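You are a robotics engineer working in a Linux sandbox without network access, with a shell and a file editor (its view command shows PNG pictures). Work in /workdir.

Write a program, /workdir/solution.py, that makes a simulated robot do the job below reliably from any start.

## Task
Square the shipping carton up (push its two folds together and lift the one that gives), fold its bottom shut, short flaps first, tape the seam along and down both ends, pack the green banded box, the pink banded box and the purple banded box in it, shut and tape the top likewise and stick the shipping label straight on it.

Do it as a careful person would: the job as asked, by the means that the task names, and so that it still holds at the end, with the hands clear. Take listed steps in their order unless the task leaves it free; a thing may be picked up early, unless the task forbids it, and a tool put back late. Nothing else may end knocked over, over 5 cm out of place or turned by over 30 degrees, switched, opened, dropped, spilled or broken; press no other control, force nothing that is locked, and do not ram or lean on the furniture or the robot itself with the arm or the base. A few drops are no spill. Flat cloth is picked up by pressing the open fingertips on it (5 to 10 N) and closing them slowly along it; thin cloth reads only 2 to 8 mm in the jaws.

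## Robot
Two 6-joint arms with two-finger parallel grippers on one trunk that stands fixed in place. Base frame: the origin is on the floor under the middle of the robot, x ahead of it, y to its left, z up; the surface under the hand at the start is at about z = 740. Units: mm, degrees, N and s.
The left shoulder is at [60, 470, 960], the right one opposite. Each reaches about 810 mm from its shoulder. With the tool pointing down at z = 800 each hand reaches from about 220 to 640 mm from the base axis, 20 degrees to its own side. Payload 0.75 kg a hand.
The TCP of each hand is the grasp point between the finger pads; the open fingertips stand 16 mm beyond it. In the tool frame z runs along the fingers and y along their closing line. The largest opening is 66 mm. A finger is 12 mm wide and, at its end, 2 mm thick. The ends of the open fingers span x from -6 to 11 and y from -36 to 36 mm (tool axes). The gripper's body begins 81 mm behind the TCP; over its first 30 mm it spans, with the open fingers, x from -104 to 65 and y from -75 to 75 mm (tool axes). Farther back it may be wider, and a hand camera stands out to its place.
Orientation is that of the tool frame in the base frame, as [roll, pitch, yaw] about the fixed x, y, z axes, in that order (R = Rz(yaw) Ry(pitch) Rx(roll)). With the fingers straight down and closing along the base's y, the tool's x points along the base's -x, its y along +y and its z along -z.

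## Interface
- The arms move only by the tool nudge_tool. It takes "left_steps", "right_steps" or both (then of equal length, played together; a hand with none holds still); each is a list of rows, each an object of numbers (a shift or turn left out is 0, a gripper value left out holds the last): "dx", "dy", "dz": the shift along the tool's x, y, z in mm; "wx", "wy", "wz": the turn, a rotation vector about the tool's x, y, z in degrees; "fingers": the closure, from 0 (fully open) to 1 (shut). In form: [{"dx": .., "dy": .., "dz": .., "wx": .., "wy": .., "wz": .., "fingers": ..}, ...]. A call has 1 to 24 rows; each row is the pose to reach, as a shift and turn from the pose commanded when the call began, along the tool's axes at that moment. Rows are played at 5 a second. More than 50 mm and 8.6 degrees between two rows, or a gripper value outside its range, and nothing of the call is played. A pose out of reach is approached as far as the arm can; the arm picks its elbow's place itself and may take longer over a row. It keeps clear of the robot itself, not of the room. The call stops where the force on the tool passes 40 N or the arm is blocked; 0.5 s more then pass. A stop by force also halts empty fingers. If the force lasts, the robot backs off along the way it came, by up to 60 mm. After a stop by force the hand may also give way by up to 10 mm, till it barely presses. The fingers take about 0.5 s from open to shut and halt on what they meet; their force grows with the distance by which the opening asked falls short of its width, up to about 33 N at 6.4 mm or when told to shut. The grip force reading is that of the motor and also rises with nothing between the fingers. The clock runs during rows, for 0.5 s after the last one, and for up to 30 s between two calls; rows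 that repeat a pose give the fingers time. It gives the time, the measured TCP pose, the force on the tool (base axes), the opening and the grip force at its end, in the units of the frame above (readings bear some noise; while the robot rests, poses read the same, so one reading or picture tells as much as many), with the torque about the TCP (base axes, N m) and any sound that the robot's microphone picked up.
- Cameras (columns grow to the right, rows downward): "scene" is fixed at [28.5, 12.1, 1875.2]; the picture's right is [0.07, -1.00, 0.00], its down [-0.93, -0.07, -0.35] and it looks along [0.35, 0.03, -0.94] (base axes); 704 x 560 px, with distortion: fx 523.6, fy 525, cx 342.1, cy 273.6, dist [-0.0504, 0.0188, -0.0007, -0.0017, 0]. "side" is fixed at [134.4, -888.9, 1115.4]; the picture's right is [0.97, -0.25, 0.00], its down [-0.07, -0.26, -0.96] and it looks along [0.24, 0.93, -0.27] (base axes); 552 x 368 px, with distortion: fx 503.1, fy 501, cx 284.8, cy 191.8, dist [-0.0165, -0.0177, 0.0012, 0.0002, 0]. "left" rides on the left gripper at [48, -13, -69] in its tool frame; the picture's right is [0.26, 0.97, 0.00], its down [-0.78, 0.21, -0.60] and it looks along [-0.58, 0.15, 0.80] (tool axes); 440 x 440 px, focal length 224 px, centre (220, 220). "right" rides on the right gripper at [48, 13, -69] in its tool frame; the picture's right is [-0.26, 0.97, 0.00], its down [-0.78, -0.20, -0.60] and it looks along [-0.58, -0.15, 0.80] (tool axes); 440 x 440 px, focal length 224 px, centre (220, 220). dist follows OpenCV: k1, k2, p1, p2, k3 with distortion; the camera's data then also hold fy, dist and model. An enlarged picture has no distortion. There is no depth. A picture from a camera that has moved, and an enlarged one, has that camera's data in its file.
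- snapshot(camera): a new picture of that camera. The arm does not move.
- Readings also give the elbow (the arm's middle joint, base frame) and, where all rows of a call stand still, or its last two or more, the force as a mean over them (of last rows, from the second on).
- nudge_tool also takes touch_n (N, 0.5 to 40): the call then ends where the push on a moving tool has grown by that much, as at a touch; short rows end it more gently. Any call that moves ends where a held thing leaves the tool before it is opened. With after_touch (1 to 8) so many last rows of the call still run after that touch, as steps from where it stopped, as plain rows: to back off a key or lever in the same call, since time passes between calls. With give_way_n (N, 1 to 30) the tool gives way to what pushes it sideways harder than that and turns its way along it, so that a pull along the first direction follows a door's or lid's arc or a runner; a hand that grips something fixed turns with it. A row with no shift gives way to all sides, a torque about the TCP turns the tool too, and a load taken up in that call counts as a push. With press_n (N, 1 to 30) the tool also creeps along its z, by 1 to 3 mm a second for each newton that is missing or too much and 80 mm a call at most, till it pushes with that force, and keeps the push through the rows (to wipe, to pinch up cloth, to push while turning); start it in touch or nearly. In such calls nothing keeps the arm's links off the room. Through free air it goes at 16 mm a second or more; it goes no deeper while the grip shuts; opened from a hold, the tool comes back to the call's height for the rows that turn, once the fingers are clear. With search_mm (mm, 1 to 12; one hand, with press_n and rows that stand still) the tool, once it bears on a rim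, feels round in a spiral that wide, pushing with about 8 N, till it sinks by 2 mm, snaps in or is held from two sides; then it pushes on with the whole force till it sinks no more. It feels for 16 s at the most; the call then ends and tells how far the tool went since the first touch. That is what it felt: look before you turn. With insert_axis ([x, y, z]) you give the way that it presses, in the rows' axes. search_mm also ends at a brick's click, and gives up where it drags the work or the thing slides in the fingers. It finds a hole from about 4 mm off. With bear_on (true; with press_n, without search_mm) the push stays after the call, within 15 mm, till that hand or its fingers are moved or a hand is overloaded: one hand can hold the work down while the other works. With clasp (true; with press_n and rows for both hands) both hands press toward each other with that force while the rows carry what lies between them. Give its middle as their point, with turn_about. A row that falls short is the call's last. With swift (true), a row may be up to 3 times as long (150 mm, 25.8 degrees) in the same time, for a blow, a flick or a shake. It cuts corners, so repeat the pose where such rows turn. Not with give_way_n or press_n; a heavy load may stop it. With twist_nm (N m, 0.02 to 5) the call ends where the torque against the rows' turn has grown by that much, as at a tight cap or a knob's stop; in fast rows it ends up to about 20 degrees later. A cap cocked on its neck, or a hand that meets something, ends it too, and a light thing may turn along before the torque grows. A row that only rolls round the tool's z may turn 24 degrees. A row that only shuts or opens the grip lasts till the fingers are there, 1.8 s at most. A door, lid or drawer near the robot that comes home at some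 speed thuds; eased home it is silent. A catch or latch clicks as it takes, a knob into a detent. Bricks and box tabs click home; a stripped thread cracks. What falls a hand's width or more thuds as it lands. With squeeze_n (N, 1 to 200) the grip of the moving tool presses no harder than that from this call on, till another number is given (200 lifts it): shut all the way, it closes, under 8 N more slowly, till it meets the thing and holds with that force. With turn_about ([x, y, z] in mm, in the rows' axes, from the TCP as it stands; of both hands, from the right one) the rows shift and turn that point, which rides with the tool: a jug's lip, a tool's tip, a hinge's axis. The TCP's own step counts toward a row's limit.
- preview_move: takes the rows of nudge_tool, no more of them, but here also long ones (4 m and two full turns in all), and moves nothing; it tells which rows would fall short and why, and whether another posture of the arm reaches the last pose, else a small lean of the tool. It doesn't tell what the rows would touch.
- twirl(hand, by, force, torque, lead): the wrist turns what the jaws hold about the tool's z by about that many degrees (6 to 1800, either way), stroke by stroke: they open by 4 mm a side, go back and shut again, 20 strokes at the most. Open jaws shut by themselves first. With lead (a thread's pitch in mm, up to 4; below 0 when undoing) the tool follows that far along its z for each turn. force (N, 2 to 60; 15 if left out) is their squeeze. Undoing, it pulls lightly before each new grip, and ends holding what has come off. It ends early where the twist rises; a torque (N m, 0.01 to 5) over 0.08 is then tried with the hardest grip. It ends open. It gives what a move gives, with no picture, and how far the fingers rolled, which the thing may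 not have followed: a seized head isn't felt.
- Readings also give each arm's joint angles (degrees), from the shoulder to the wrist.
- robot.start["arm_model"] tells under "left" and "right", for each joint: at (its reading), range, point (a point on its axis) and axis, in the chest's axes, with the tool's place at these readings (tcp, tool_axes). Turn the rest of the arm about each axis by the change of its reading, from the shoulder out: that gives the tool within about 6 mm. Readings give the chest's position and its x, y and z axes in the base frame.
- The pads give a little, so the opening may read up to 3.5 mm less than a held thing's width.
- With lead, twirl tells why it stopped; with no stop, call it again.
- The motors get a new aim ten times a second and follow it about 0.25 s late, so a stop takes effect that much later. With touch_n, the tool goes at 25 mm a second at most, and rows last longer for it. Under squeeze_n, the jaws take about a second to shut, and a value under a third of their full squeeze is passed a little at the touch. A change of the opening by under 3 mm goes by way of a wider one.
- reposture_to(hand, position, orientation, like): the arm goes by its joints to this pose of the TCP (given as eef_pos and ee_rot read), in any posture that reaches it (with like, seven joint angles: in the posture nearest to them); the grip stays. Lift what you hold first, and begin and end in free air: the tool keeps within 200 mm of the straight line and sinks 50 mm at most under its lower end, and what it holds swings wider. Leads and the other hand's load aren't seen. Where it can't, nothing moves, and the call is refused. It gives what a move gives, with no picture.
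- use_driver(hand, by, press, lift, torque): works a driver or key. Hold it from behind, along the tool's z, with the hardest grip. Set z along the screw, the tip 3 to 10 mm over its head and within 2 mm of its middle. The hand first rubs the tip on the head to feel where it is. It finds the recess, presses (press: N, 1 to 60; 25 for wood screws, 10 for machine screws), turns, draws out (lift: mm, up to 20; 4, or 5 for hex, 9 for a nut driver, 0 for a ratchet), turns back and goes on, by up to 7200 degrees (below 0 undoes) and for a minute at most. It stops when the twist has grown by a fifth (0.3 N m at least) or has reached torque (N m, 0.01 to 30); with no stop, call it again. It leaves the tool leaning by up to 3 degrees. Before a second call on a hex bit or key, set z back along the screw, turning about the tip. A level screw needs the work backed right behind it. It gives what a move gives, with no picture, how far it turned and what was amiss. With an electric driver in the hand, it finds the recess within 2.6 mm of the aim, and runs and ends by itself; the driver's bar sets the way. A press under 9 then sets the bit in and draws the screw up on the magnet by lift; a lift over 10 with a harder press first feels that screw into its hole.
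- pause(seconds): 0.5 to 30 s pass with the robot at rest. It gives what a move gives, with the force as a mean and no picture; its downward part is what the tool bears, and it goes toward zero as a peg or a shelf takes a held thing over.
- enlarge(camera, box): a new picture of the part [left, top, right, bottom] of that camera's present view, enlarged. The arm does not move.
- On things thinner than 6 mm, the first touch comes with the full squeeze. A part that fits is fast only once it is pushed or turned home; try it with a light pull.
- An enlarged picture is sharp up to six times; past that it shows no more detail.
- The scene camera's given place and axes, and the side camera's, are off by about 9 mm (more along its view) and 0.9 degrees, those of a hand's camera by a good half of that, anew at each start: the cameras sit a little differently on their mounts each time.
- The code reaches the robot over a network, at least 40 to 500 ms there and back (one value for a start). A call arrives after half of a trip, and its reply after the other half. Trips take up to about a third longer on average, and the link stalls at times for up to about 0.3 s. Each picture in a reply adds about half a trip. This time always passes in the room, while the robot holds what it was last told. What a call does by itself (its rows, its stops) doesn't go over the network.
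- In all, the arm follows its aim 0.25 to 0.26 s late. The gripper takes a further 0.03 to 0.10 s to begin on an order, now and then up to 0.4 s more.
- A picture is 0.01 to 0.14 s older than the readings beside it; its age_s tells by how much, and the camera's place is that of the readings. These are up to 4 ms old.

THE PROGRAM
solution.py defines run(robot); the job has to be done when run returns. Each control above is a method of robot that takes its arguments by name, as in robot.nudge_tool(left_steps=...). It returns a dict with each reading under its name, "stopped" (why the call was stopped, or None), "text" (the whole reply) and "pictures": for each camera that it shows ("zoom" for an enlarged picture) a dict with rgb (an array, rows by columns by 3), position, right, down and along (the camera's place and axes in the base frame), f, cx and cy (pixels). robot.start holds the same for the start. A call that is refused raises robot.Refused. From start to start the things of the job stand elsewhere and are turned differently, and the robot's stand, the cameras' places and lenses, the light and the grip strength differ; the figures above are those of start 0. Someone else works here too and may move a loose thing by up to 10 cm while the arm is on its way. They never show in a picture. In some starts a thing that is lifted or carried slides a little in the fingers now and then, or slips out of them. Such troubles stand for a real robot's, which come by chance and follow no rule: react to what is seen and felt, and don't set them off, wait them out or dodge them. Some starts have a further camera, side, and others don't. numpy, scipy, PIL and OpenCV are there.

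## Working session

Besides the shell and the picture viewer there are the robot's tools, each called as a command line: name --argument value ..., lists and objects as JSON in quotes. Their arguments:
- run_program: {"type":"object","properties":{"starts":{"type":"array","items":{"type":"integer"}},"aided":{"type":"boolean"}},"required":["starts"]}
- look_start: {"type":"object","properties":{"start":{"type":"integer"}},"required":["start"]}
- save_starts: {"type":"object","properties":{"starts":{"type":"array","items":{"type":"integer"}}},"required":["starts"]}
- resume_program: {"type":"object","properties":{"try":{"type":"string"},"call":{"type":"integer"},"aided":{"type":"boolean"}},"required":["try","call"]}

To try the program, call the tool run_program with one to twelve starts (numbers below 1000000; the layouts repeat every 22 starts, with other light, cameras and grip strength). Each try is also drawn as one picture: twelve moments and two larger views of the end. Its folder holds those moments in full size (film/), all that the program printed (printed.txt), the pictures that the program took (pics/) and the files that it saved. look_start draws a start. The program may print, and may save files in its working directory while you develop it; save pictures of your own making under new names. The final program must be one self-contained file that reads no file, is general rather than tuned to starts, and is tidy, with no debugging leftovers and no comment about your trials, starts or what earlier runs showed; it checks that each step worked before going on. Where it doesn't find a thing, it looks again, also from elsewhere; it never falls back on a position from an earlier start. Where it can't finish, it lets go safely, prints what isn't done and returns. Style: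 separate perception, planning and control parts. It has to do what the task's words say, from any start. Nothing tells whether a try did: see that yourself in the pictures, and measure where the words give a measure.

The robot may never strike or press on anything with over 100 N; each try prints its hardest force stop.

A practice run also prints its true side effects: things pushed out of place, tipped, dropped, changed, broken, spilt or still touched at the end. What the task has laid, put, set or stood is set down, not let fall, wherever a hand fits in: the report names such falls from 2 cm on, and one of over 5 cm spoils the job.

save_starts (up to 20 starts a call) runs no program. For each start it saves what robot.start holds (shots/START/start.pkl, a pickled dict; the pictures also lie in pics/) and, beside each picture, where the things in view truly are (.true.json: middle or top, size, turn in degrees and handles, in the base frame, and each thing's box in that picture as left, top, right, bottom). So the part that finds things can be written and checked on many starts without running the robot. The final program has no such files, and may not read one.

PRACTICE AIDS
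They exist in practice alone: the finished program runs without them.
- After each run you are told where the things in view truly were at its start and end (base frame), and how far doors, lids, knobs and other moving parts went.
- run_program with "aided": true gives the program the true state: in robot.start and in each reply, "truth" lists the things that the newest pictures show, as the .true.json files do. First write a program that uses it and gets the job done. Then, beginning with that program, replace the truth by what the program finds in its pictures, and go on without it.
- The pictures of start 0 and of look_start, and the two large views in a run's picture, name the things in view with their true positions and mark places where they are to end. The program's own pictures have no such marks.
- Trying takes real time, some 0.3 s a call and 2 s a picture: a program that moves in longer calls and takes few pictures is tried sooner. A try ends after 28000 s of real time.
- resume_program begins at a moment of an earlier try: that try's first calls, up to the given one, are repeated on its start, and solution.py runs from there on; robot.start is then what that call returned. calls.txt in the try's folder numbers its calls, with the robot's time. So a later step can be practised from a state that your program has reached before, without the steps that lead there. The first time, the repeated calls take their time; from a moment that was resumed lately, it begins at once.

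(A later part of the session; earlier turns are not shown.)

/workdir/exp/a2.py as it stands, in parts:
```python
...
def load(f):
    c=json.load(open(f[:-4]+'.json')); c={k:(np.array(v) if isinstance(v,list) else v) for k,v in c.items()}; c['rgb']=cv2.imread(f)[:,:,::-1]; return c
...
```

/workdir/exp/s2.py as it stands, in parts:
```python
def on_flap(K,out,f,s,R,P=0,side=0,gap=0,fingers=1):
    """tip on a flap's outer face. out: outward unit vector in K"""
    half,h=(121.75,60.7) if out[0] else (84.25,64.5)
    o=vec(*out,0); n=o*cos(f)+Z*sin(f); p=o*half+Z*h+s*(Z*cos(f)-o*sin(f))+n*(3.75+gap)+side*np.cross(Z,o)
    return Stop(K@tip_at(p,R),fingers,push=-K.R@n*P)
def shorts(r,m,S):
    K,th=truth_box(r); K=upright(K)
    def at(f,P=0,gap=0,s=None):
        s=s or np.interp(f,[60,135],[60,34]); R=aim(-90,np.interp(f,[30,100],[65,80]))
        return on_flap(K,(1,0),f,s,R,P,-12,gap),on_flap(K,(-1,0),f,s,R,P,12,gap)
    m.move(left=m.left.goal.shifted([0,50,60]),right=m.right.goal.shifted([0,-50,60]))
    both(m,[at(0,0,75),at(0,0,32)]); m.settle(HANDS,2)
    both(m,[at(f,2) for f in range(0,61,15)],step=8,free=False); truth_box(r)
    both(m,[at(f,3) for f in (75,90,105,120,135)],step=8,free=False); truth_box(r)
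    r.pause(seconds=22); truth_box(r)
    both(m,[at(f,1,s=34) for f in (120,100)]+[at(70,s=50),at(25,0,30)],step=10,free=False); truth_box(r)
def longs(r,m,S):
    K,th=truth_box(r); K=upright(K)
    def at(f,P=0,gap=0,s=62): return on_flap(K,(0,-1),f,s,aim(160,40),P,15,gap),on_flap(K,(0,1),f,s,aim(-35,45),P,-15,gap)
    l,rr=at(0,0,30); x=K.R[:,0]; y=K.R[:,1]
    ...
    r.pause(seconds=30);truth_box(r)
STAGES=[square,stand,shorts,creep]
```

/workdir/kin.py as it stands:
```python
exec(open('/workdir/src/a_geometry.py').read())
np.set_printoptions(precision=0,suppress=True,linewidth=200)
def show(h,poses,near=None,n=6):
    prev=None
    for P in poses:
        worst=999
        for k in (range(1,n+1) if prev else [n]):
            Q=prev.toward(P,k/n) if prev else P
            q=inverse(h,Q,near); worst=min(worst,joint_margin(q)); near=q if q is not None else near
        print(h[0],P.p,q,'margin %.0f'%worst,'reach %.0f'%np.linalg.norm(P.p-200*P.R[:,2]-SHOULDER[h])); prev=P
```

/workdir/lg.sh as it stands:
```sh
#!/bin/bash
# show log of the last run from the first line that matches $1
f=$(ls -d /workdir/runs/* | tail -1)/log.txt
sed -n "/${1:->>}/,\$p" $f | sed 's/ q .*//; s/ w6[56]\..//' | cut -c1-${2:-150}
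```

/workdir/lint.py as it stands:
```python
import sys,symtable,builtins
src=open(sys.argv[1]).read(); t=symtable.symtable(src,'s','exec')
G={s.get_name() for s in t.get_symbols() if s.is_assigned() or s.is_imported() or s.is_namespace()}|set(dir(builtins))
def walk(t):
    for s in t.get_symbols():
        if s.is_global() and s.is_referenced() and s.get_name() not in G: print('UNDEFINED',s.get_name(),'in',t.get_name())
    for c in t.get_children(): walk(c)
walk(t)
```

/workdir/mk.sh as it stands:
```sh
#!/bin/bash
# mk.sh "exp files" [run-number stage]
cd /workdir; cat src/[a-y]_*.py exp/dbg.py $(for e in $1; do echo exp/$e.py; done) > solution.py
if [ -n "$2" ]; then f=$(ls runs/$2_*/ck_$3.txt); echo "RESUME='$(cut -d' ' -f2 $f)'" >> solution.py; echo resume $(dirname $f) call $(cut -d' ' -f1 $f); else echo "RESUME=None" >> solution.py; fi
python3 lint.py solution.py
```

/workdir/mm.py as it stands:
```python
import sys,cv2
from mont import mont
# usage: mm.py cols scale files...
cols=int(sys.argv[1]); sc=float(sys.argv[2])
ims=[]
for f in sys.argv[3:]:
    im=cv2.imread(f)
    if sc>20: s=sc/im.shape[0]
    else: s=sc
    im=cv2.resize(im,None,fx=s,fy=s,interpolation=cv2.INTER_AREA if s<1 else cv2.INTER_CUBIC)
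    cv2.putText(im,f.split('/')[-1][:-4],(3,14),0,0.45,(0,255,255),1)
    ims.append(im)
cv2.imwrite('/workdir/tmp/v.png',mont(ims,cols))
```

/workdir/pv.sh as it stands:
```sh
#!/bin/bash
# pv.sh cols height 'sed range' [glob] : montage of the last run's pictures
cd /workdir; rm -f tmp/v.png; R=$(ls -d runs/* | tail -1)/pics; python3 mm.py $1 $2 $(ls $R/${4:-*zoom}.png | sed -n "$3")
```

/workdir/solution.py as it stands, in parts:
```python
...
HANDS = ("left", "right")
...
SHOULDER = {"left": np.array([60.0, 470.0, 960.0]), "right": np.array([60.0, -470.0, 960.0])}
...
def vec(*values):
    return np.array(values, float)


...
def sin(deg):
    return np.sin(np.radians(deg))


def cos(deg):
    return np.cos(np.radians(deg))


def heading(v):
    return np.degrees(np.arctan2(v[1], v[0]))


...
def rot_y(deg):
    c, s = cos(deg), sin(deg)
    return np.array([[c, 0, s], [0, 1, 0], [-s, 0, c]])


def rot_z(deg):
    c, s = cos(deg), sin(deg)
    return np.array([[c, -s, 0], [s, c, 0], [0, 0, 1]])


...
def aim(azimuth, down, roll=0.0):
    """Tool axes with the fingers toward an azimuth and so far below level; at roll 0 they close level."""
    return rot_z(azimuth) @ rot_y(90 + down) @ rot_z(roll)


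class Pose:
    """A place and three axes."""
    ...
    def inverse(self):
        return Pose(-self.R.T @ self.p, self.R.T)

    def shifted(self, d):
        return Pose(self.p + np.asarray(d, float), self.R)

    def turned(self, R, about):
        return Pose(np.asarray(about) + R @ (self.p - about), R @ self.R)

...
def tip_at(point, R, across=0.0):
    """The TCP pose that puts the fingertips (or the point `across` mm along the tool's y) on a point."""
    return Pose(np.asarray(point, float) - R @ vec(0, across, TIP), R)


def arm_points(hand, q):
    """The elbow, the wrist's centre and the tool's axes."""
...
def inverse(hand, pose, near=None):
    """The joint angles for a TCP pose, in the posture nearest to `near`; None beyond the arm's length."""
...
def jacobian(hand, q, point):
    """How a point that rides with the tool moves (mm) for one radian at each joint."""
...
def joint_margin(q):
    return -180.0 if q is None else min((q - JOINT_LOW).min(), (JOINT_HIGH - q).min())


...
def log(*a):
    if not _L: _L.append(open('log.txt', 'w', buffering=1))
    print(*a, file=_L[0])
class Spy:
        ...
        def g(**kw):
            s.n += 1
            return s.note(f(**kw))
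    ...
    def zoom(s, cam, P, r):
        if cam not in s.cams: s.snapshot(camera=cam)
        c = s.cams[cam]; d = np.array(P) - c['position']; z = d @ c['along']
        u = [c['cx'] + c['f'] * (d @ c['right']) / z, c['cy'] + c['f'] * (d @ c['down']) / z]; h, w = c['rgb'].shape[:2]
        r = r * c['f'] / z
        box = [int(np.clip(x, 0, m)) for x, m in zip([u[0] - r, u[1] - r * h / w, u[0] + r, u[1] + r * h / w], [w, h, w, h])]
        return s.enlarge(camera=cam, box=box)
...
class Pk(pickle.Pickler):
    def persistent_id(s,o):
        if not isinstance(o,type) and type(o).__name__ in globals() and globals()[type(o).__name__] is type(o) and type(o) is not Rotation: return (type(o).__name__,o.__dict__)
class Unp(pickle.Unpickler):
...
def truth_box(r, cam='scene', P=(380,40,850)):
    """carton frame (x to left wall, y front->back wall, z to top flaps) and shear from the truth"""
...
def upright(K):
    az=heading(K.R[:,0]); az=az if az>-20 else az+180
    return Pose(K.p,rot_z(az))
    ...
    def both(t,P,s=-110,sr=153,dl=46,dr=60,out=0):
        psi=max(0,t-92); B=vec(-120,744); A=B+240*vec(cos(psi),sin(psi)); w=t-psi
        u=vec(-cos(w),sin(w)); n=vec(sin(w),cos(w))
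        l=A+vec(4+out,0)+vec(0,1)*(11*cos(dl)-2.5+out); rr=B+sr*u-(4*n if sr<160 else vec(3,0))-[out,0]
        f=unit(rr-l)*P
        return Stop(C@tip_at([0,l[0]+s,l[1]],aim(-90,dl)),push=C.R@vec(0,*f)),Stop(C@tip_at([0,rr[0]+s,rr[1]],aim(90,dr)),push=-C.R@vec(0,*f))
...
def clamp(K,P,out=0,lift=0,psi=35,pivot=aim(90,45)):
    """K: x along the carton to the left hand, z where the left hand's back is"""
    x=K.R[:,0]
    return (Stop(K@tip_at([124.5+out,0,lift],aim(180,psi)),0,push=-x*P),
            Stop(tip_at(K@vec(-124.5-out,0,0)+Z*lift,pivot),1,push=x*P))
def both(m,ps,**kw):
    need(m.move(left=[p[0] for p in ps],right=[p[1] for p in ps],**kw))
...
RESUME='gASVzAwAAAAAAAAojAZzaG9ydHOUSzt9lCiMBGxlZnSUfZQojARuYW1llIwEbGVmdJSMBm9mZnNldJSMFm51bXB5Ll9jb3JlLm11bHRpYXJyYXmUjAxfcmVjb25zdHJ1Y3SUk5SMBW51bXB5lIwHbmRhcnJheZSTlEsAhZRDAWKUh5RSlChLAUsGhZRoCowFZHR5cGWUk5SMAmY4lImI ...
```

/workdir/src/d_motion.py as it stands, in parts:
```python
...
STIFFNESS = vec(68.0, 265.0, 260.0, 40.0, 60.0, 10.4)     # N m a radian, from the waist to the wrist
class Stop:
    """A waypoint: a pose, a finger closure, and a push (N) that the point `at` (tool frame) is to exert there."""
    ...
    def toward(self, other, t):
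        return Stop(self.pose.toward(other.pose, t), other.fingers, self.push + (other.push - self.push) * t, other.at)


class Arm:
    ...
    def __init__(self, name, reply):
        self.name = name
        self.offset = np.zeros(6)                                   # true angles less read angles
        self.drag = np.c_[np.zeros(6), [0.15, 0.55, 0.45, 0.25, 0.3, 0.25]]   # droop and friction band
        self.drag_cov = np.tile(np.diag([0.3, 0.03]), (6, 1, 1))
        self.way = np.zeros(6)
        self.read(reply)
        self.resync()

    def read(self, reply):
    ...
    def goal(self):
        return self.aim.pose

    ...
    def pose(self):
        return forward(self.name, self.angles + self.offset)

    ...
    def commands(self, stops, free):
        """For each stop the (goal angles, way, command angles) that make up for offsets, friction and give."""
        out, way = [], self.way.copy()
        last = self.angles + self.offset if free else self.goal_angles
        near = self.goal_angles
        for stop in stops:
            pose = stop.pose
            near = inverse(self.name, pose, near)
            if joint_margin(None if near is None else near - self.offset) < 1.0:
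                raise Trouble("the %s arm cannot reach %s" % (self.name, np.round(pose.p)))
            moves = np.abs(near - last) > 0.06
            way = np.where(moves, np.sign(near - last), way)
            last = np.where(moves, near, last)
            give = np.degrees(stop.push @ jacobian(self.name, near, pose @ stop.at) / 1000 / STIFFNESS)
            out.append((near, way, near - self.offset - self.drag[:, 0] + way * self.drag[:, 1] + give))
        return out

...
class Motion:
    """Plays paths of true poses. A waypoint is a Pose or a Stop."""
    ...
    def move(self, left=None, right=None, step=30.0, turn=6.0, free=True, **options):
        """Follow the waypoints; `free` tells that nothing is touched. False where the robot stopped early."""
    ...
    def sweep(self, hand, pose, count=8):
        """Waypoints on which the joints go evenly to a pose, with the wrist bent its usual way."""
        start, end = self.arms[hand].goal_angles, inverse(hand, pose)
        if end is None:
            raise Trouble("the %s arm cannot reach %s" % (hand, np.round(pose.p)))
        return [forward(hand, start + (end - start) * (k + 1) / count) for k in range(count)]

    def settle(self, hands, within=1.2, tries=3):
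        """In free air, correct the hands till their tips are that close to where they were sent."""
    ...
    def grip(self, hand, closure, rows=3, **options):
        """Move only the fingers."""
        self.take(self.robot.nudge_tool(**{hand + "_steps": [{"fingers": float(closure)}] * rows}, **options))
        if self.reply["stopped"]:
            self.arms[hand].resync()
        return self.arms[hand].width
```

```bash
cd /workdir
python3 - <<'E'
p='/workdir/src/d_motion.py'; s=open(p).read()
s=s.replace("        self.way = np.zeros(6)\n","        self.way = np.zeros(6)\n        self.load, self.load_at = 0.0, np.zeros(3)                  # weight held (N), and where (tool frame)\n")
s=s.replace("""            give = np.degrees(stop.push @ jacobian(self.name, near, pose @ stop.at) / 1000 / STIFFNESS)
""","""            torque = (stop.push @ jacobian(self.name, near, pose @ stop.at)
                      + self.load * Z @ jacobian(self.name, near, pose @ self.load_at))
            give = np.degrees(torque / 1000 / STIFFNESS)
""")
open(p,'w').write(s)
p='/workdir/exp/s2.py'; s=open(p).read()
s=s.replace("np.interp(f,[60,135],[60,34])","np.interp(f,[30,60,135],[60,50,32])").replace("(75,90,105,120,135)","(75,90,105,120,135,151)")
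s=s.replace("aim(160,40),P,15,gap),on_flap(K,(0,1),f,s,aim(-35,45),P,-15,gap)","aim(165,35),P,35,gap),on_flap(K,(0,1),f,s,aim(-35,45),P,-35,gap)")
s=s.replace("STAGES=[square,stand,shorts,creep]\n","")
open(p,'w').write(s)
E
cat > exp/s3.py <<'E'
def shift(r,m,S):
    K,th=truth_box(r); K=upright(K); x=K.R[:,0]; T=Pose([385,0,K.p[2]],rot_z(148))
    piv=lambda K: aim(np.interp(heading(K.R[:,0]),[90,148],[90,115]),np.interp(heading(K.R[:,0]),[90,148],[40,30]))
    c=lambda K,P,out=0,lift=0: clamp(K,P,out,lift,30,piv(K))
    m.move(left=m.left.goal.shifted(x*150+Z*20),right=m.right.goal.shifted(-x*210+Z*20))
    both(m,[c(K,0,50,70),c(K,0,22)]); m.settle(HANDS,2)
    both(m,[c(K,0),c(K,6)],step=5,free=False)
    both(m,[c(K.shifted(Z*10),6)]+[c(K.toward(T,t).shifted(Z*10),6) for t in (.25,.5,.75,1)]+[c(T.shifted(-Z*2),6),c(T.shifted(-Z*2),0)],step=10,turn=4,free=False)
    both(m,[c(T,0,25)],step=8); truth_box(r)
RO=vec(138,-52,775)
def gun_at(K,x,z,lean,y=0):
    xg=-(sin(lean)*X+cos(lean)*Z); R=np.c_[xg,np.cross(Y,xg),Y]
    return K@Pose(vec(x,y,z)-R@RO,R)
def fetch(r,m,S):
    K,th=truth_box(r); K=upright(K); S['K']=K
    G=Pose([411,-275,0],rot_z(5)); H=Pose([-50,-17.5,771],aim(0,48,180)); g=G@H; S['H']=H=H.turned(rot_y(-12.5),vec(-42,0,765)); S['g']=g
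    m.move(right=m.right.goal.shifted([20,-100,100]))
    m.move(right=[Stop(p,0.3) for p in m.sweep('right',g.shifted([0,0,170]))],turn=8)
    m.move(right=g.shifted([0,0,60]));m.settle(['right'])
    m.move(right=g,step=10); m.grip('right',1); log('>> w',m.right.width)
    m.right.load,m.right.load_at=4,H.inverse()@vec(20,-10,775)
    m.move(right=[g.shifted([0,0,40]),g.shifted([0,-20,150]),g.shifted([0,-60,300])],step=15)
    m.move(right=m.sweep('right',gun_at(K,-230,110,-10,40)@H),turn=6)
    hold=lambda z,P=0: Stop(K@tip_at([25,0,z],aim(180,55)),0,push=-Z*P)
    m.move(left=[m.left.goal.shifted(Z*170),hold(160)]); m.settle(['left'])
    m.move(left=[hold(100,3),hold(68,8)],step=8,free=False); truth_box(r)
def tape(r,m,S):
    K,th=truth_box(r); K=upright(K); H=S['H']; RT=H.inverse()@RO
    def P(x,z,l,f=(0,0)): return Stop(gun_at(K,x,z,l)@H,push=K.R@vec(f[0],0,f[1]),at=RT)
    def look(tag,rad=110):
        p=m.right.pose@RT; r.zoom('side',p,rad); g=r.T.get('red tape gun',{})
        log('>>',tag,'roller',K.inverse()@p,'gun',H@(m.right.pose.inverse()@vec(*g.get('centre',[0,0,0])))-[0,0,775],g.get('yaw'),g.get('tilt'),[v for k,v in r.T.items() if 'tape' in k and 'gun' not in k])
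    m.move(right=[P(-165,60,-20),P(-160,11,-20)],step=15); m.settle(['right']); look('before')
    m.move(right=P(-136.5,11,-20,(4,0)),step=4,free=False); look('touch')
    m.move(right=P(-136.5,64,-15,(3,0)),step=5,free=False); look('up')
    m.move(right=[P(-133,74,-12,(2,-1)),P(-123,79.3,-10,(0,-3)),P(-70,79.3,0,(0,-4))],step=5,free=False); look('top'); truth_box(r)
STAGES=[square,stand,shorts,creep,longs,shift,fetch,tape]
E
cat > dry.py <<'E'
# dry run of solution.py's stages on a perfect robot: reach only.  dry.py x y z az  (nominal carton per stage given in DRY)
import sys,os,numpy as np
os.chdir('/workdir/tmp'); G={'__name__':'x'}; exec(open('/workdir/solution.py').read(),G)
globals().update({k:v for k,v in G.items() if k[0]!='_'})
P1=Pose([392,44,888],rot_z(87)); P2=Pose([385,0,888],rot_z(148)); low=lambda K:K.shifted([0,0,-81.5])
DRY={'shorts':P1,'longs':P1,'shift':P1,'fetch':P2,'tape':P2,**eval(sys.argv[1] if len(sys.argv)>1 else '{}')}
name,n,arms,S=Unp(io.BytesIO(base64.b64decode(RESUME))).load()
class R:
    n=0;T={};fresh=set();start=None
    def __getattr__(s,k): return lambda *a,**kw: None
m=object.__new__(Motion); m.robot=R(); m.arms={}
for h in HANDS: a=m.arms[h]=object.__new__(Arm); a.load,a.load_at=0,np.zeros(3); a.__dict__.update(arms[h])
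m.left,m.right=m.arms['left'],m.arms['right']; worst={}
def play(self,rows,free,options):
    for h in rows:
        a=self.arms[h]; plan=a.commands(rows[h],free)
        for q,_,_ in plan:
            w=worst.setdefault(h,[999,0,999]); w[0]=min(w[0],joint_margin(q)); w[1]=max(w[1],np.linalg.norm(arm_points(h,q)[1]-SHOULDER[h])); w[2]=min(w[2],abs(q[4]))
        a.aim,a.goal_angles=rows[h][-1],plan[-1][0]; a.angles=a.goal_angles-a.offset
    return True
Motion.play=play; Motion.grip=lambda s,*a,**k:22; G['log']=lambda *a:None
for f in STAGES[[f.__name__ for f in STAGES].index(name)+1:]:
    G['truth_box']=lambda *a,**k:(DRY[f.__name__],90); worst.clear(); f(m.robot,m,S)
    print(f.__name__,'margin/reach/q5',{h:np.round(w) for h,w in worst.items()})
E
./mk.sh "s1 s2 s3" 029 creep; python3 dry.py 2>&1 | tail -8
```

```text
resume runs/029_start14 call 82
  File "/workdir/dry.py", line 23, in <module>
    G['truth_box']=lambda *a,**k:(DRY[f.__name__],90); worst.clear(); f(m.robot,m,S)
                                                                      ~^^^^^^^^^^^^^
  File "<string>", line 549, in shift
  File "<string>", line 494, in both
  File "<string>", line 282, in move
  File "<string>", line 225, in commands
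x.Trouble: the left arm cannot reach [306. 125. 906.]
```

```bash
cd /workdir && cat > tmp/k2.py <<'E'
exec(open('/workdir/kin.py').read())
for psi in (30,10):
  print(psi); show('left',[Pose([390,y,898],rot_z(a))@tip_at([124,0,0],aim(180,psi)) for y,a in ((44,87),(30,105),(20,120),(10,135),(0,148))])
E
python3 tmp/k2.py
```

```text
30
l [397. 182. 906.] [  18.   20.  117.   78.   59. -129.] margin 46 reach 368
l [354. 163. 906.] [  29.    9.  134.  107.   40. -139.] margin 36 reach 290
l [321. 139. 906.] [  46.    4.  141.  153.   28. -163.] margin 12 reach 255
l [293. 107. 906.] [  65.    6.  139.  219.   29. -204.] margin -44 reach 268
l [273.  73. 906.] [  78.   13.  129.  256.   40. -225.] margin -81 reach 316
10
l [397. 184. 901.] [  14.   30.  118.   94.   75. -148.] margin 27 reach 360
l [354. 165. 901.] [  25.   21.  138.  126.   68. -164.] margin 11 reach 270
l [320. 141. 901.] [  44.   18.  147.  163.   66. -176.] margin -1 reach 228
l [291. 109. 901.] [  68.   19.  144.  205.   65. -187.] margin -30 reach 241
l [271.  74. 901.] [  81.   24.  133.  235.   65. -199.] margin -60 reach 296
```

```bash
cd /workdir && python3 - <<'E'
p='/workdir/exp/s3.py'; s=open(p).read()
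a=s.index("    piv="); b=s.index("    m.move(left=m.left.goal.shifted(x*150")
s=s[:a]+"""    def c(K,P,out=0,lift=0):
        a=heading(K.R[:,0]); x=K.R[:,0]
        return (Stop(tip_at(K@vec(125+out,0,15+lift),aim(np.interp(a,[90,148],[-95,-73]),30)),1,push=-x*P),
                Stop(tip_at(K@vec(-125-out,0,15+lift),aim(np.interp(a,[90,148],[90,115]),30)),1,push=x*P))
"""+s[b:]
open(p,'w').write(s)
E
./mk.sh "s1 s2 s3" 029 creep; python3 dry.py 2>&1 | tail -8
```

```text
resume runs/029_start14 call 82
shift margin/reach/q5 {'left': array([ 17., 533.,  25.]), 'right': array([ 14., 578.,  27.])}
Traceback (most recent call last):
  File "/workdir/dry.py", line 23, in <module>
    G['truth_box']=lambda *a,**k:(DRY[f.__name__],90); worst.clear(); f(m.robot,m,S)
                                                                      ~^^^^^^^^^^^^^
  File "<string>", line 566, in fetch
  File "<string>", line 321, in sweep
x.Trouble: the right arm cannot reach [ 619. -186. 1178.]
```

```bash
cd /workdir && sed -i "s/m.move(right=m.sweep('right',gun_at(K,-230,110,-10,40)@H),turn=6)/m.move(right=m.sweep('right',gun_at(K,-185,60,-10,110)@H),turn=6)/; s/\[P(-165,60,-20),P(-160,11,-20)\]/[P(-165,30,-10),P(-160,11,-15)]/; s/P(-136.5,11,-20,/P(-136.5,11,-15,/" exp/s3.py; ./mk.sh "s1 s2 s3" 029 creep; python3 dry.py 2>&1 | tail -8
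```

```text
resume runs/029_start14 call 82
Traceback (most recent call last):
  File "/workdir/dry.py", line 23, in <module>
    G['truth_box']=lambda *a,**k:(DRY[f.__name__],90); worst.clear(); f(m.robot,m,S)
                                                                      ~^^^^^^^^^^^^^
  File "<string>", line 576, in tape
  File "<string>", line 282, in move
  File "<string>", line 225, in commands
x.Trouble: the right arm cannot reach [ 580. -131. 1102.]
```

```bash
cd /workdir && cat > tmp/k2.py <<'E'
exec(open('/workdir/kin.py').read())
RO=vec(138,-52,775)
def gun_at(K,x,z,lean,y=0):
    xg=-(sin(lean)*X+cos(lean)*Z); R=np.c_[xg,np.cross(Y,xg),Y]
    return K@Pose(vec(x,y,z)-R@RO,R)
H=Pose([-50,-17.5,771],aim(0,48,180)).turned(rot_y(-12.5),vec(-42,0,765)); print(H.R[:,2]*100)
K=Pose([385,0,888],rot_z(148))
show('right',[gun_at(K,x,z,l)@H for x,z,l in ((-165,30,-10),(-137,11,-15),(-137,64,-15),(-123,79,-10),(0,79,10),(120,79,30),(137,11,45))])
E
python3 tmp/k2.py
```

```text
[ 81.   0. -58.]
r [ 585. -118. 1098.] None margin -180 reach 619
r [ 574. -111. 1073.] None margin -180 reach 607
r [ 574. -111. 1126.] None margin -180 reach 632
r [ 549.  -96. 1147.] None margin -180 reach 627
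r [ 389.    4. 1159.] [58. 25. 42. -8. 77. -4.] margin -180 reach 584
r [ 231.  103. 1148.] None margin -180 reach 615
r [ 179.  136. 1057.] None margin -180 reach 608
```

```bash
cd /workdir && python3 - <<'E'
p='/workdir/exp/s3.py'; s=open(p).read()
s=s.replace("aim(0,48,180)); g=G@H; S['H']=H=H.turned(rot_y(-12.5),vec(-42,0,765)); S['g']=g","aim(0,58,180)); g=G@H; S['H']=H; S['g']=g")
a=s.index("    m.right.load,m"); b=s.index("    hold=lambda")
s=s[:a]+"""    m.right.load,m.right.load_at=2,H.inverse()@vec(-50,-17,775)
    N=vec(148,-52,746); up=lambda p,d,yaw=0: (G@Pose().turned(rot_z(yaw)@rot_y(p),N)).shifted(d)@H
    m.move(right=[up(p,[-p*.8,0,0]) for p in range(10,61,10)],step=12,turn=4,free=False)
    m.right.load,m.right.load_at=4,H.inverse()@vec(20,-10,775)
    m.move(right=[up(68,[-80,10,40]),up(75,[-130,30,110],-35),up(85,[-130,50,170],-80),gun_at(K,-185,60,-10,110)@H],step=15,turn=5)
"""+s[b:]
open(p,'w').write(s)
E
./mk.sh "s1 s2 s3" 029 creep; python3 dry.py 2>&1 | tail -8
```

```text
resume runs/029_start14 call 82
longs margin/reach/q5 {'left': array([ 25., 584.,  42.]), 'right': array([ 42., 532.,  26.])}
shift margin/reach/q5 {'left': array([ 17., 533.,  25.]), 'right': array([ 14., 578.,  27.])}
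fetch margin/reach/q5 {'right': array([  3., 584.,  15.]), 'left': array([ 27., 512.,  15.])}
tape margin/reach/q5 {'right': array([ 40., 557.,  40.])}
```

resume_program --try "029_start14" --call 82 --aided true

```text
start 14: the program ran to its end; ended at 503 s after 55 calls; force stops 0; side effects: tape gun is still touched; parcel back bottom is still touched; parcel front bottom is still touched; picture: runs/030_start14/film.png
truly, at the start (base frame, mm): shipping carton middle [378.0, 113.0, 742.0], turned -90.0 degrees; green banded box middle [517.0, 448.0, 800.0], turned 81.0 degrees; shipping carton inside top [319.0, 113.0, 826.0], turned -90.0 degrees; pink banded box middle [418.0, 461.0, 800.0], turned 83.0 degrees; purple banded box middle [319.0, 473.0, 800.0], turned 85.0 degrees; shipping label middle [413.0, -417.0, 821.0], turned -90.0 degrees; shipping carton back bottom flap middle [271.0, -52.0, 751.0], turned to 0.0 degrees (shut 90.0, open 0.0); shipping carton back wall middle [378.0, -52.0, 751.0], turned to 178.0 degrees (shut 90.0, open 0.0); shipping carton right bottom flap middle [275.0, -90.0, 745.0], turned to -0.0 degrees (shut 90.0, open 0.0); shipping carton front bottom flap middle [271.0, 113.0, 742.0], turned to 0.0 degrees (shut 90.0, open 0.0); goods board middle [418.0, 461.0, 743.0], turned 83.0 degrees; shipping carton left bottom flap middle [275.0, 151.0, 749.0], turned to 0.0 degrees (shut 90.0, open 0.0); shipping carton right wall middle [378.0, -90.0, 745.0], turned to 2.0 degrees (shut 90.0, open 0.0); shipping carton left wall middle [378.0, 150.0, 749.0], turned to 2.0 degrees (shut 90.0, open 0.0); shipping carton back top flap middle [485.0, -52.0, 751.0], turned to 0.0 degrees (shut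 90.0, open 0.0); shipping carton front top flap middle [485.0, 113.0, 742.0], turned to 0.0 degrees (shut 90.0, open 0.0)
truly, at the end (base frame, mm): shipping carton middle [337.0, -70.0, 888.0], turned -32.0 degrees; green banded box middle [517.0, 448.0, 800.0], turned 81.0 degrees; shipping carton inside top [382.0, 2.0, 947.0], turned -32.0 degrees; pink banded box middle [418.0, 461.0, 800.0], turned 83.0 degrees; purple banded box middle [319.0, 473.0, 800.0], turned 85.0 degrees; shipping label middle [413.0, -417.0, 821.0], turned -90.0 degrees; shipping carton left bottom flap middle [316.0, 42.0, 949.0], turned to 90.0 degrees (shut 90.0, open 0.0); shipping carton front bottom flap middle [359.0, -34.0, 953.0], turned to 90.0 degrees (shut 90.0, open 0.0); shipping carton back bottom flap middle [409.0, 35.0, 952.0], turned to 90.3 degrees (shut 90.0, open 0.0); red tape gun middle [481.0, -61.0, 1109.0], turned -32.0 degrees; shipping carton right bottom flap middle [452.0, -41.0, 949.0], turned to 90.1 degrees (shut 90.0, open 0.0); shipping carton left wall middle [281.0, 66.0, 888.0], turned to 88.2 degrees (shut 90.0, open 0.0); shipping carton back wall middle [431.0, 70.0, 888.0], turned to 91.8 degrees (shut 90.0, open 0.0); shipping carton right wall middle [487.0, -65.0, 888.0], turned to 88.2 degrees (shut 90.0, open 0.0); shipping carton left top flap middle [281.0, 66.0, 785.0], turned to -0.0 degrees (shut 90.0, open 0.0); shipping carton front top flap middle [337.0, -69.0, 781.0], turned to 0.6 degrees (shut 90.0, open 0.0)
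truly, parts that move: shipping carton back bottom flap turns from 90 (shut) to 0 (open) degrees: 0 at the start, 0 to 90.3 on the way, 90.3 at the end; shipping carton back wall turns from 90 (shut) to 0 (open) degrees: 178 at the start, 88.1 to 178 on the way, 91.8 at the end; shipping carton right bottom flap turns from 90 (shut) to 0 (open) degrees: -0 at the start, -0 to 148.2 on the way, 90.1 at the end; shipping carton front bottom flap turns from 90 (shut) to 0 (open) degrees: 0 at the start, -0.1 to 90.3 on the way, 90 at the end; shipping carton left bottom flap turns from 90 (shut) to 0 (open) degrees: 0 at the start, 0 to 145.4 on the way, 90 at the end; shipping carton right wall turns from 90 (shut) to 0 (open) degrees: 2 at the start, 2 to 91.9 on the way, 88.2 at the end; shipping carton left wall turns from 90 (shut) to 0 (open) degrees: 2 at the start, 2 to 91.9 on the way, 88.2 at the end; shipping carton back top flap turns from 90 (shut) to 0 (open) degrees: 0 at the start, 0 to 3.4 on the way, 1.8 at the end
```

```bash
cd /workdir && ./lg.sh '>>' 150 | grep -E '>>|!!'; ./pv.sh 4 280 '5p;7p;9p;11p;13,17p'
```

```text
>> ==== longs
#84 >> box [394.6  43.9 887.9] az 86.2 x_z 0.0 up [   0    0 -100] fit 0.6 th 89 baB=0 frB=-0 leB=88 riB=90 baT=1 frT=0 riT=-0
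#87 >> box [394.7  44.  888. ] az 86.2 x_z 0.0 up [   0    0 -100] fit 0.7 th 89 baB=0 frB=-0 leB=88 riB=90 baT=1 frT=0
#89 >> box [393.2  49.1 887.9] az 90.7 x_z -0.1 up [   0    0 -100] fit 0.6 th 88 baB=13 frB=11 leB=88 riB=90 baT=1 frT=0 riT=-0
#91 >> box [385.3  50.8 887.8] az 88.1 x_z -0.0 up [   0    0 -100] fit 0.5 th 91 baB=28 frB=28 leB=88 riB=90 baT=0 frT=2 riT=-0
#93 >> box [390.3  49.1 887.8] az 88.2 x_z -0.0 up [   0    0 -100] fit 0.6 th 92 baB=90 frB=90 leB=90 riB=90 baT=3 frT=-1 riT=-0
#95 >> box [390.1  49.1 887.8] az 88.1 x_z -0.0 up [   0    0 -100] fit 0.6 th 92 baB=90 frB=90 leB=90 riB=90 baT=3 frT=-1 riT=-0
#97 >> box [387.5  49.2 888.1] az 88.3 x_z 0.0 up [   0    0 -100] fit 0.6 th 92 baB=53 frB=53 leB=89 riB=90 baT=2 frT=1 riT=-0
>> checkpoint longs 97
>> ==== shift
#98 >> box [387.5  49.2 888.1] az 88.3 x_z 0.0 up [   0    0 -100] fit 0.6 th 92 baB=53 frB=53 leB=89 riB=90 baT=2 frT=1 riT=-0
#106 >> box [384.    0.6 888. ] az 147.6 x_z -0.0 up [   0    0 -100] fit 0.6 th 88 baB=53 frB=53 leB=89 riB=90 frT=0 leT=-0 riT=-0
>> checkpoint shift 106
>> ==== fetch
#107 >> box [384.    0.6 888. ] az 147.6 x_z -0.0 up [   0    0 -100] fit 0.6 th 88 baB=53 frB=53 leB=89 riB=90 frT=0 leT=-0 riT=-0
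>> w 22.0
#122 >> box [384.    0.3 888. ] az 147.6 x_z 0.0 up [   0    0 -100] fit 0.5 th 88 baB=90 frB=90 leB=90 riB=90 frT=1 leT=-0
>> checkpoint fetch 122
>> ==== tape
#123 >> box [384.    0.3 888. ] az 147.6 x_z 0.0 up [   0    0 -100] fit 0.5 th 88 baB=90 frB=90 leB=90 riB=90 frT=1 leT=-0
>> before roller [-157.8   -4.    18.7] gun [ 0.6 -5.7  1.1] 148.0 90 []
     !! ['heard: rip']
>> touch roller [-134.8   -4.2   21.2] gun [-0.2 -4.2 -0.2] 145.0 91 []
     !! ['heard: rip']
>> up roller [-127.6   -4.8   78. ] gun [-0.3 -4.1  0.7] 144.0 91 []
     !! ['heard: rip']
>> top roller [-69.6  -0.5  81.2] gun [-1.5 -6.  -0.8] -31.0 90 []
#137 >> box [384.    0.4 888. ] az 147.6 x_z -0.0 up [   0    0 -100] fit 0.7 th 88 baB=90 frB=90 leB=90 riB=90 frT=1 leT=-0
>> checkpoint tape 137
```

View /workdir/tmp/v.png

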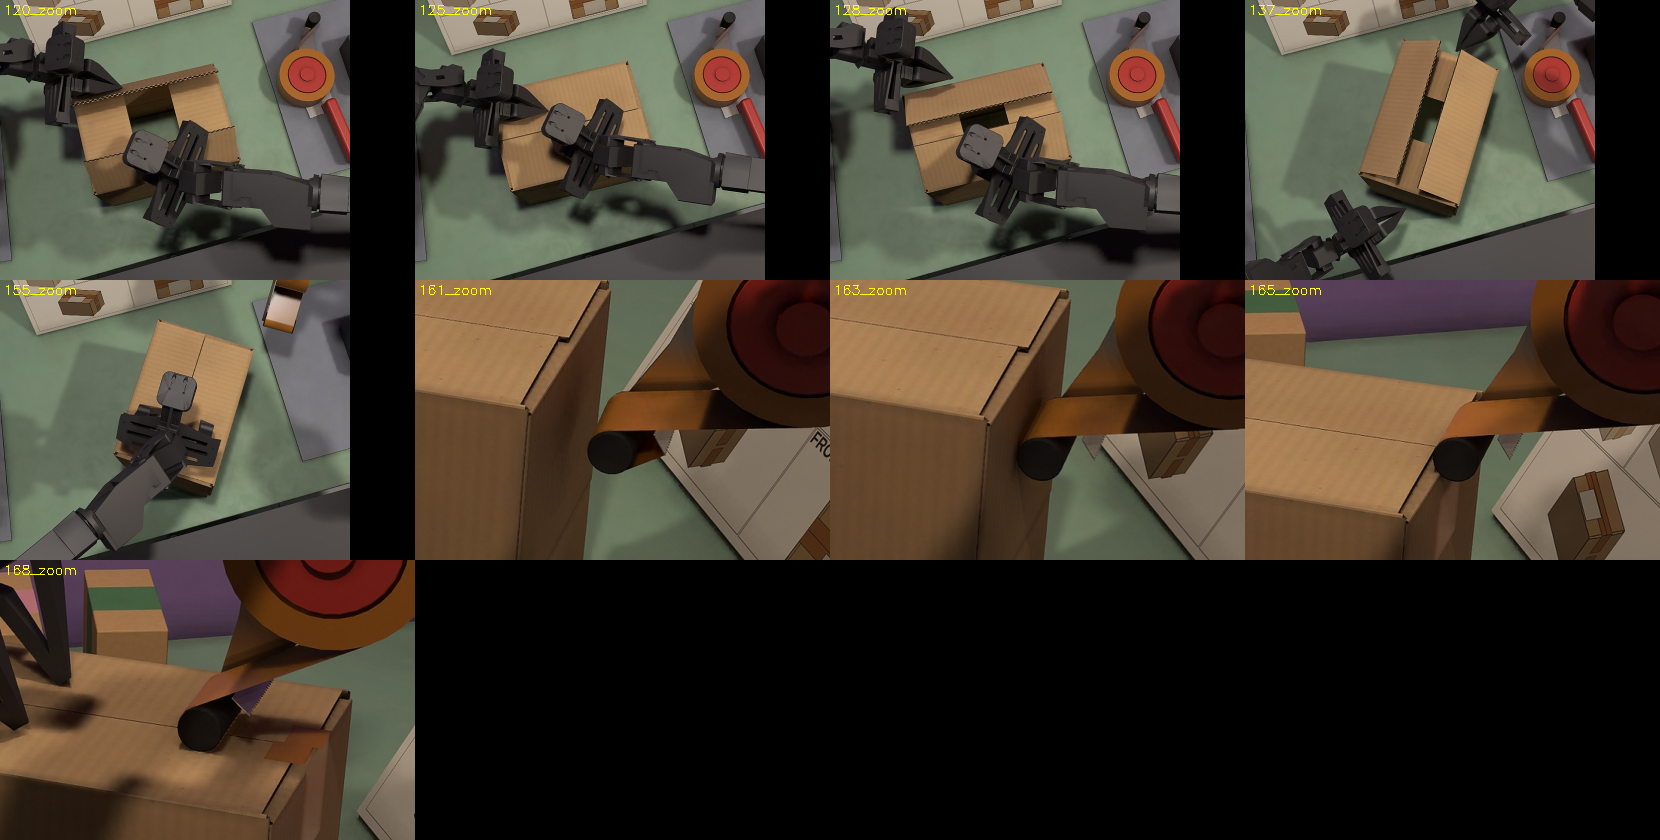

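```bash
cd /workdir
./lg.sh '==== tape' 150 | grep -v '>>'; ./pv.sh 2 520 '16,17p'; tail -14 runs/030_start14/calls.txt | cut -c1-200
```

```text
  #124 t488 r tip 596 -113 1063 err 0.2 1.5 6.9 r1.1 F 2 0 0 w21.8
  #125 t489 r tip 596 -113 1063 err -1.1 1.9 6.3 r1.0 F 2 1 0 w21.8
  #126 t490 r tip 596 -113 1063 err -1.2 2.0 7.7 r0.8 F -17 -6 -8 w21.8
  #127 t491 r tip 596 -113 1063 err -0.4 1.7 7.5 r1.0 F -7 -2 -3 w21.8
  #130 t493 r tip 576 -101 1063 err 0.7 -0.6 9.3 r1.7 F 24 4 -4 w21.9
     !! ['heard: rip']
  #132 t496 r tip 576 -101 1116 err -3.8 3.0 12.3 r2.1 F -13 -8 -9 w22.0
     !! ['heard: rip']
  #134 t502 r tip 489 -46 1146 err -2.4 0.4 2.8 r0.8 F 13 9 1 w21.9
     !! ['heard: rip']
  #135 t503 r tip 482 -41 1147 err -1.9 0.0 2.3 r0.7 F 14 11 1 w21.9
124 487.8 s nudge_tool
125 488.8 s nudge_tool
126 489.8 s nudge_tool
127 490.8 s nudge_tool
128 490.9 s snapshot
129 491.0 s enlarge
130 492.8 s nudge_tool
131 492.9 s enlarge
132 495.8 s nudge_tool
133 495.9 s enlarge
134 501.5 s nudge_tool
135 502.6 s nudge_tool
136 502.6 s enlarge
137 502.8 s enlarge
```

View /workdir/tmp/v.png

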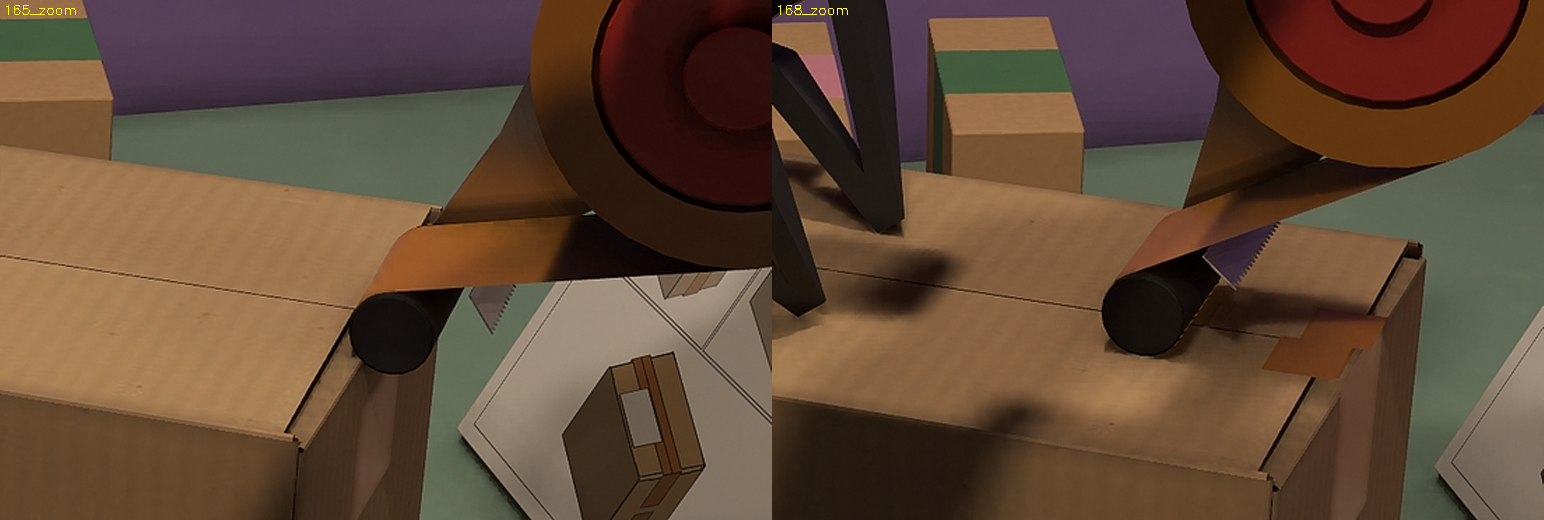

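```bash
cd /workdir && cat >> exp/s3.py <<'E'
def tape2(r,m,S):
    K,th=truth_box(r); K=upright(K); H=S['H']; RT=H.inverse()@RO
    def P(x,z,l,f=(0,0)): return Stop(gun_at(K,x,z,l)@H,push=K.R@vec(f[0],0,f[1]),at=RT)
    def look(tag,rad=110,cam='side'):
        p=m.right.pose@RT; r.zoom(cam,p,rad); g=r.T.get('red tape gun',{})
        log('>>',tag,'roller',K.inverse()@p,'gun',H@(m.right.pose.inverse()@vec(*g.get('centre',[0,0,0])))-[0,0,775],g.get('yaw'),g.get('tilt'),[v for k,v in r.T.items() if 'tape' in k and 'gun' not in k])
    hold=lambda z,P=0: Stop(K@tip_at([30,-58,z],aim(115,40)),1,push=-Z*P)
    m.move(left=[m.left.goal.shifted(Z*40),hold(100)]); m.move(left=hold(69,8),step=6,free=False); truth_box(r)
    m.move(right=P(20,79.3,15,(0,-4)),step=6,free=False); look('mid')
    m.move(right=P(118,79.3,35,(0,-4)),step=6,turn=3,free=False); look('end',160)
    m.move(right=[P(123,79.3,45,(0,-3)),P(132,75,52,(-2,-2)),P(136.5,64,56,(-3,0))],step=4,turn=3,free=False); look('corner')
    m.move(right=P(136.5,11,56,(-3,0)),step=5,free=False); look('down'); truth_box(r)
    for l in (48,42,36):
        m.move(right=P(136.5+max(0,49-l)*.4,11,l,(-3,0)),step=3,turn=2,free=False); look(l,70)
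    m.move(right=P(175,11,45),step=5,free=False); look('off'); truth_box(r)
    m.move(right=[P(190,130,30)]); m.move(left=hold(140)); look('clear',250); r.zoom('scene',K.p,200); truth_box(r)
STAGES=[square,stand,shorts,creep,longs,shift,fetch,tape,tape2]
E
./mk.sh "s1 s2 s3" 030 tape; python3 dry.py "{'tape2':P2}" 2>&1 | tail -3
```

```text
resume runs/030_start14 call 137
tape2 margin/reach/q5 {'left': array([ 51., 486.,  32.]), 'right': array([ 32., 593.,  34.])}
```

resume_program --try "030_start14" --call 137 --aided true

```text
start 14: the program ran to its end; ended at 545 s after 31 calls; force stops 0; side effects: tape gun is still touched; picture: runs/031_start14/film.png
truly, at the start (base frame, mm): shipping carton middle [378.0, 113.0, 742.0], turned -90.0 degrees; green banded box middle [517.0, 448.0, 800.0], turned 81.0 degrees; shipping carton inside top [319.0, 113.0, 826.0], turned -90.0 degrees; pink banded box middle [418.0, 461.0, 800.0], turned 83.0 degrees; purple banded box middle [319.0, 473.0, 800.0], turned 85.0 degrees; shipping label middle [413.0, -417.0, 821.0], turned -90.0 degrees; shipping carton back bottom flap middle [271.0, -52.0, 751.0], turned to 0.0 degrees (shut 90.0, open 0.0); shipping carton back wall middle [378.0, -52.0, 751.0], turned to 178.0 degrees (shut 90.0, open 0.0); shipping carton right bottom flap middle [275.0, -90.0, 745.0], turned to -0.0 degrees (shut 90.0, open 0.0); shipping carton front bottom flap middle [271.0, 113.0, 742.0], turned to 0.0 degrees (shut 90.0, open 0.0); goods board middle [418.0, 461.0, 743.0], turned 83.0 degrees; shipping carton left bottom flap middle [275.0, 151.0, 749.0], turned to 0.0 degrees (shut 90.0, open 0.0); shipping carton right wall middle [378.0, -90.0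, 745.0], turned to 2.0 degrees (shut 90.0, open 0.0); shipping carton left wall middle [378.0, 150.0, 749.0], turned to 2.0 degrees (shut 90.0, open 0.0); shipping carton back top flap middle [485.0, -52.0, 751.0], turned to 0.0 degrees (shut 90.0, open 0.0); shipping carton front top flap middle [485.0, 113.0, 742.0], turned to 0.0 degrees (shut 90.0, open 0.0)
truly, at the end (base frame, mm): shipping carton middle [335.0, -69.0, 888.0], turned -32.0 degrees; green banded box middle [517.0, 448.0, 800.0], turned 81.0 degrees; shipping carton inside top [381.0, 2.0, 947.0], turned -32.0 degrees; pink banded box middle [418.0, 461.0, 800.0], turned 83.0 degrees; purple banded box middle [319.0, 473.0, 800.0], turned 85.0 degrees; shipping label middle [413.0, -417.0, 821.0], turned -90.0 degrees; red tape gun middle [192.0, 118.0, 1172.0], turned -35.0 degrees; shipping carton back bottom flap middle [407.0, 35.0, 952.0], turned to 90.3 degrees (shut 90.0, open 0.0); shipping carton left bottom flap middle [315.0, 43.0, 949.0], turned to 90.0 degrees (shut 90.0, open 0.0); shipping carton front bottom flap middle [358.0, -34.0, 953.0], turned to 89.9 degrees (shut 90.0, open 0.0); shipping carton back wall middle [430.0, 71.0, 888.0], turned to 91.7 degrees (shut 90.0, open 0.0); shipping carton right bottom flap middle [451.0, -41.0, 949.0], turned to 90.1 degrees (shut 90.0, open 0.0); shipping carton left wall middle [280.0, 66.0, 888.0], turned to 88.3 degrees (shut 90.0, open 0.0); shipping carton right wall middle [485.0, -65.0, 888.0], turned to 88.3 degrees (shut 90.0, open 0.0); shipping carton back top flap middle [430.0, 70.0, 781.0], turned to 0.3 degrees (shut 90.0, open 0.0); shipping carton left top flap middle [280.0, 66.0, 785.0], turned to -0.0 degrees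 (shut 90.0, open 0.0)
truly, parts that move: shipping carton back bottom flap turns from 90 (shut) to 0 (open) degrees: 0 at the start, 0 to 90.3 on the way, 90.3 at the end; shipping carton back wall turns from 90 (shut) to 0 (open) degrees: 178 at the start, 88.1 to 178 on the way, 91.7 at the end; shipping carton right bottom flap turns from 90 (shut) to 0 (open) degrees: -0 at the start, -0 to 90.3 on the way, 90.1 at the end; shipping carton front bottom flap turns from 90 (shut) to 0 (open) degrees: 0 at the start, -0.1 to 90.3 on the way, 89.9 at the end; shipping carton left bottom flap turns from 90 (shut) to 0 (open) degrees: 0 at the start, 0 to 90.1 on the way, 90 at the end; shipping carton right wall turns from 90 (shut) to 0 (open) degrees: 2 at the start, 2 to 91.9 on the way, 88.3 at the end; shipping carton left wall turns from 90 (shut) to 0 (open) degrees: 2 at the start, 2 to 91.9 on the way, 88.3 at the end; shipping carton back top flap turns from 90 (shut) to 0 (open) degrees: 0 at the start, 0 to 3.4 on the way, 0.3 at the end
```

```bash
cd /workdir && ./lg.sh '>>' 150; ./pv.sh 4 290 '3,6p;8,11p;13,14p'
```

```text
>> ==== tape2
#139 >> box [384.    1.  887.9] az 147.7 x_z 0.0 up [   0    0 -100] fit 0.5 th 88 baB=90 frB=90 leB=90 riB=90 frT=1 leT=-0
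  #140 t507 l tip 390 66 988 err 1.6 1.1 3.0 r0.6 F -10 5 -1 w0.2
  #141 t509 l tip 390 66 957 err 2.9 0.8 3.5 r0.8 F 3 -2 15 w0.2
#142 >> box [383.    2.3 887.9] az 147.5 x_z -0.0 up [   0    0 -100] fit 0.5 th 88 baB=90 frB=90 leB=90 riB=90 baT=1 leT=-0
  #143 t514 r tip 365 34 1150 err -3.9 -0.4 1.3 r0.8 F -6 -12 -10 w21.6
     !! ['heard: snap, rip']
>> mid roller [25.5  2.2 80.4] gun [-2.6 -5.5  0.1] -35.0 89 []
  #146 t520 r tip 250 107 1136 err -5.7 0.3 3.7 r1.5 F -1 -15 -8 w21.6
  #147 t521 r tip 231 119 1134 err -7.6 0.8 0.5 r2.1 F 0 -16 -10 w21.6
     !! ['heard: snap']
>> end roller [130.9   2.4  77.1] gun [-3.8 -6.2 -0. ] -33.0 90 []
  #149 t527 r tip 172 156 1087 err 10.5 -2.9 12.9 r1.7 F 2 -9 -3 w21.6
  #150 t528 r tip 169 158 1081 err 11.8 -3.8 15.1 r2.1 F 2 -8 -2 w21.6
>> corner roller [121.4  -4.4  82.1] gun [-5.6 -4.7  1.8] -33.0 92 []
  #152 t531 r tip 169 158 1028 err -11.7 5.1 30.1 r7.1 F -4 7 8 w21.6
     !! ['heard: rip']
>> down roller [135.2  -8.2  55.6] gun [-6.3 -4.4  2.2] -31.0 90 []
#154 >> box [383.4   2.  888. ] az 147.6 x_z -0.1 up [   0    0 -100] fit 0.4 th 88 baB=90 frB=90 leB=90 riB=90 baT=1 leT=-0
  #155 t534 r tip 184 148 1045 err -14.6 3.5 34.2 r7.2 F -8 19 6 w21.6
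>> 48 roller [136.1  -7.7  56.8] gun [-6.7 -3.6  1.3] -30.0 90 []
  #157 t536 r tip 196 141 1055 err -12.8 3.3 37.7 r7.3 F -5 18 7 w21.6
>> 42 roller [136.1  -9.1  58.4] gun [-5.8 -4.5  1.7] -31.0 90 []
  #159 t538 r tip 208 133 1064 err -10.0 2.3 41.9 r7.3 F -6 15 9 w21.7
>> 36 roller [135.6 -11.4  60.3] gun [-6.  -4.9  2.5] -31.0 90 []
  #161 t541 r tip 159 164 1050 err -10.0 1.6 12.3 r1.9 F 3 -20 -8 w22.0
>> off roller [184.   -2.1  22.9] gun [-5.5 -5.5  2. ] -33.0 91 []
#163 >> box [382.6   0.7 888. ] az 147.5 x_z -0.0 up [   0    0 -100] fit 0.6 th 88 baB=90 frB=90 leB=90 riB=90 baT=0 leT=-0
  #164 t543 r tip 182 150 1191 err -3.2 -0.3 10.3 r1.7 F 2 -23 -15 w22.0
     !! ['heard: snap']
  #165 t545 l tip 390 66 1028 err -0.9 -0.4 0.2 r0.3 F 2 -2 -8 w0.2
>> clear roller [194.7  -3.5 139.7] gun [-2.7 -7.4  3.1] -35.0 90 []
#168 >> box [382.6   0.7 888. ] az 147.5 x_z -0.0 up [   0    0 -100] fit 0.6 th 88 baB=90 frB=90 leB=90 riB=90 baT=0 leT=-0
>> checkpoint tape2 168
```

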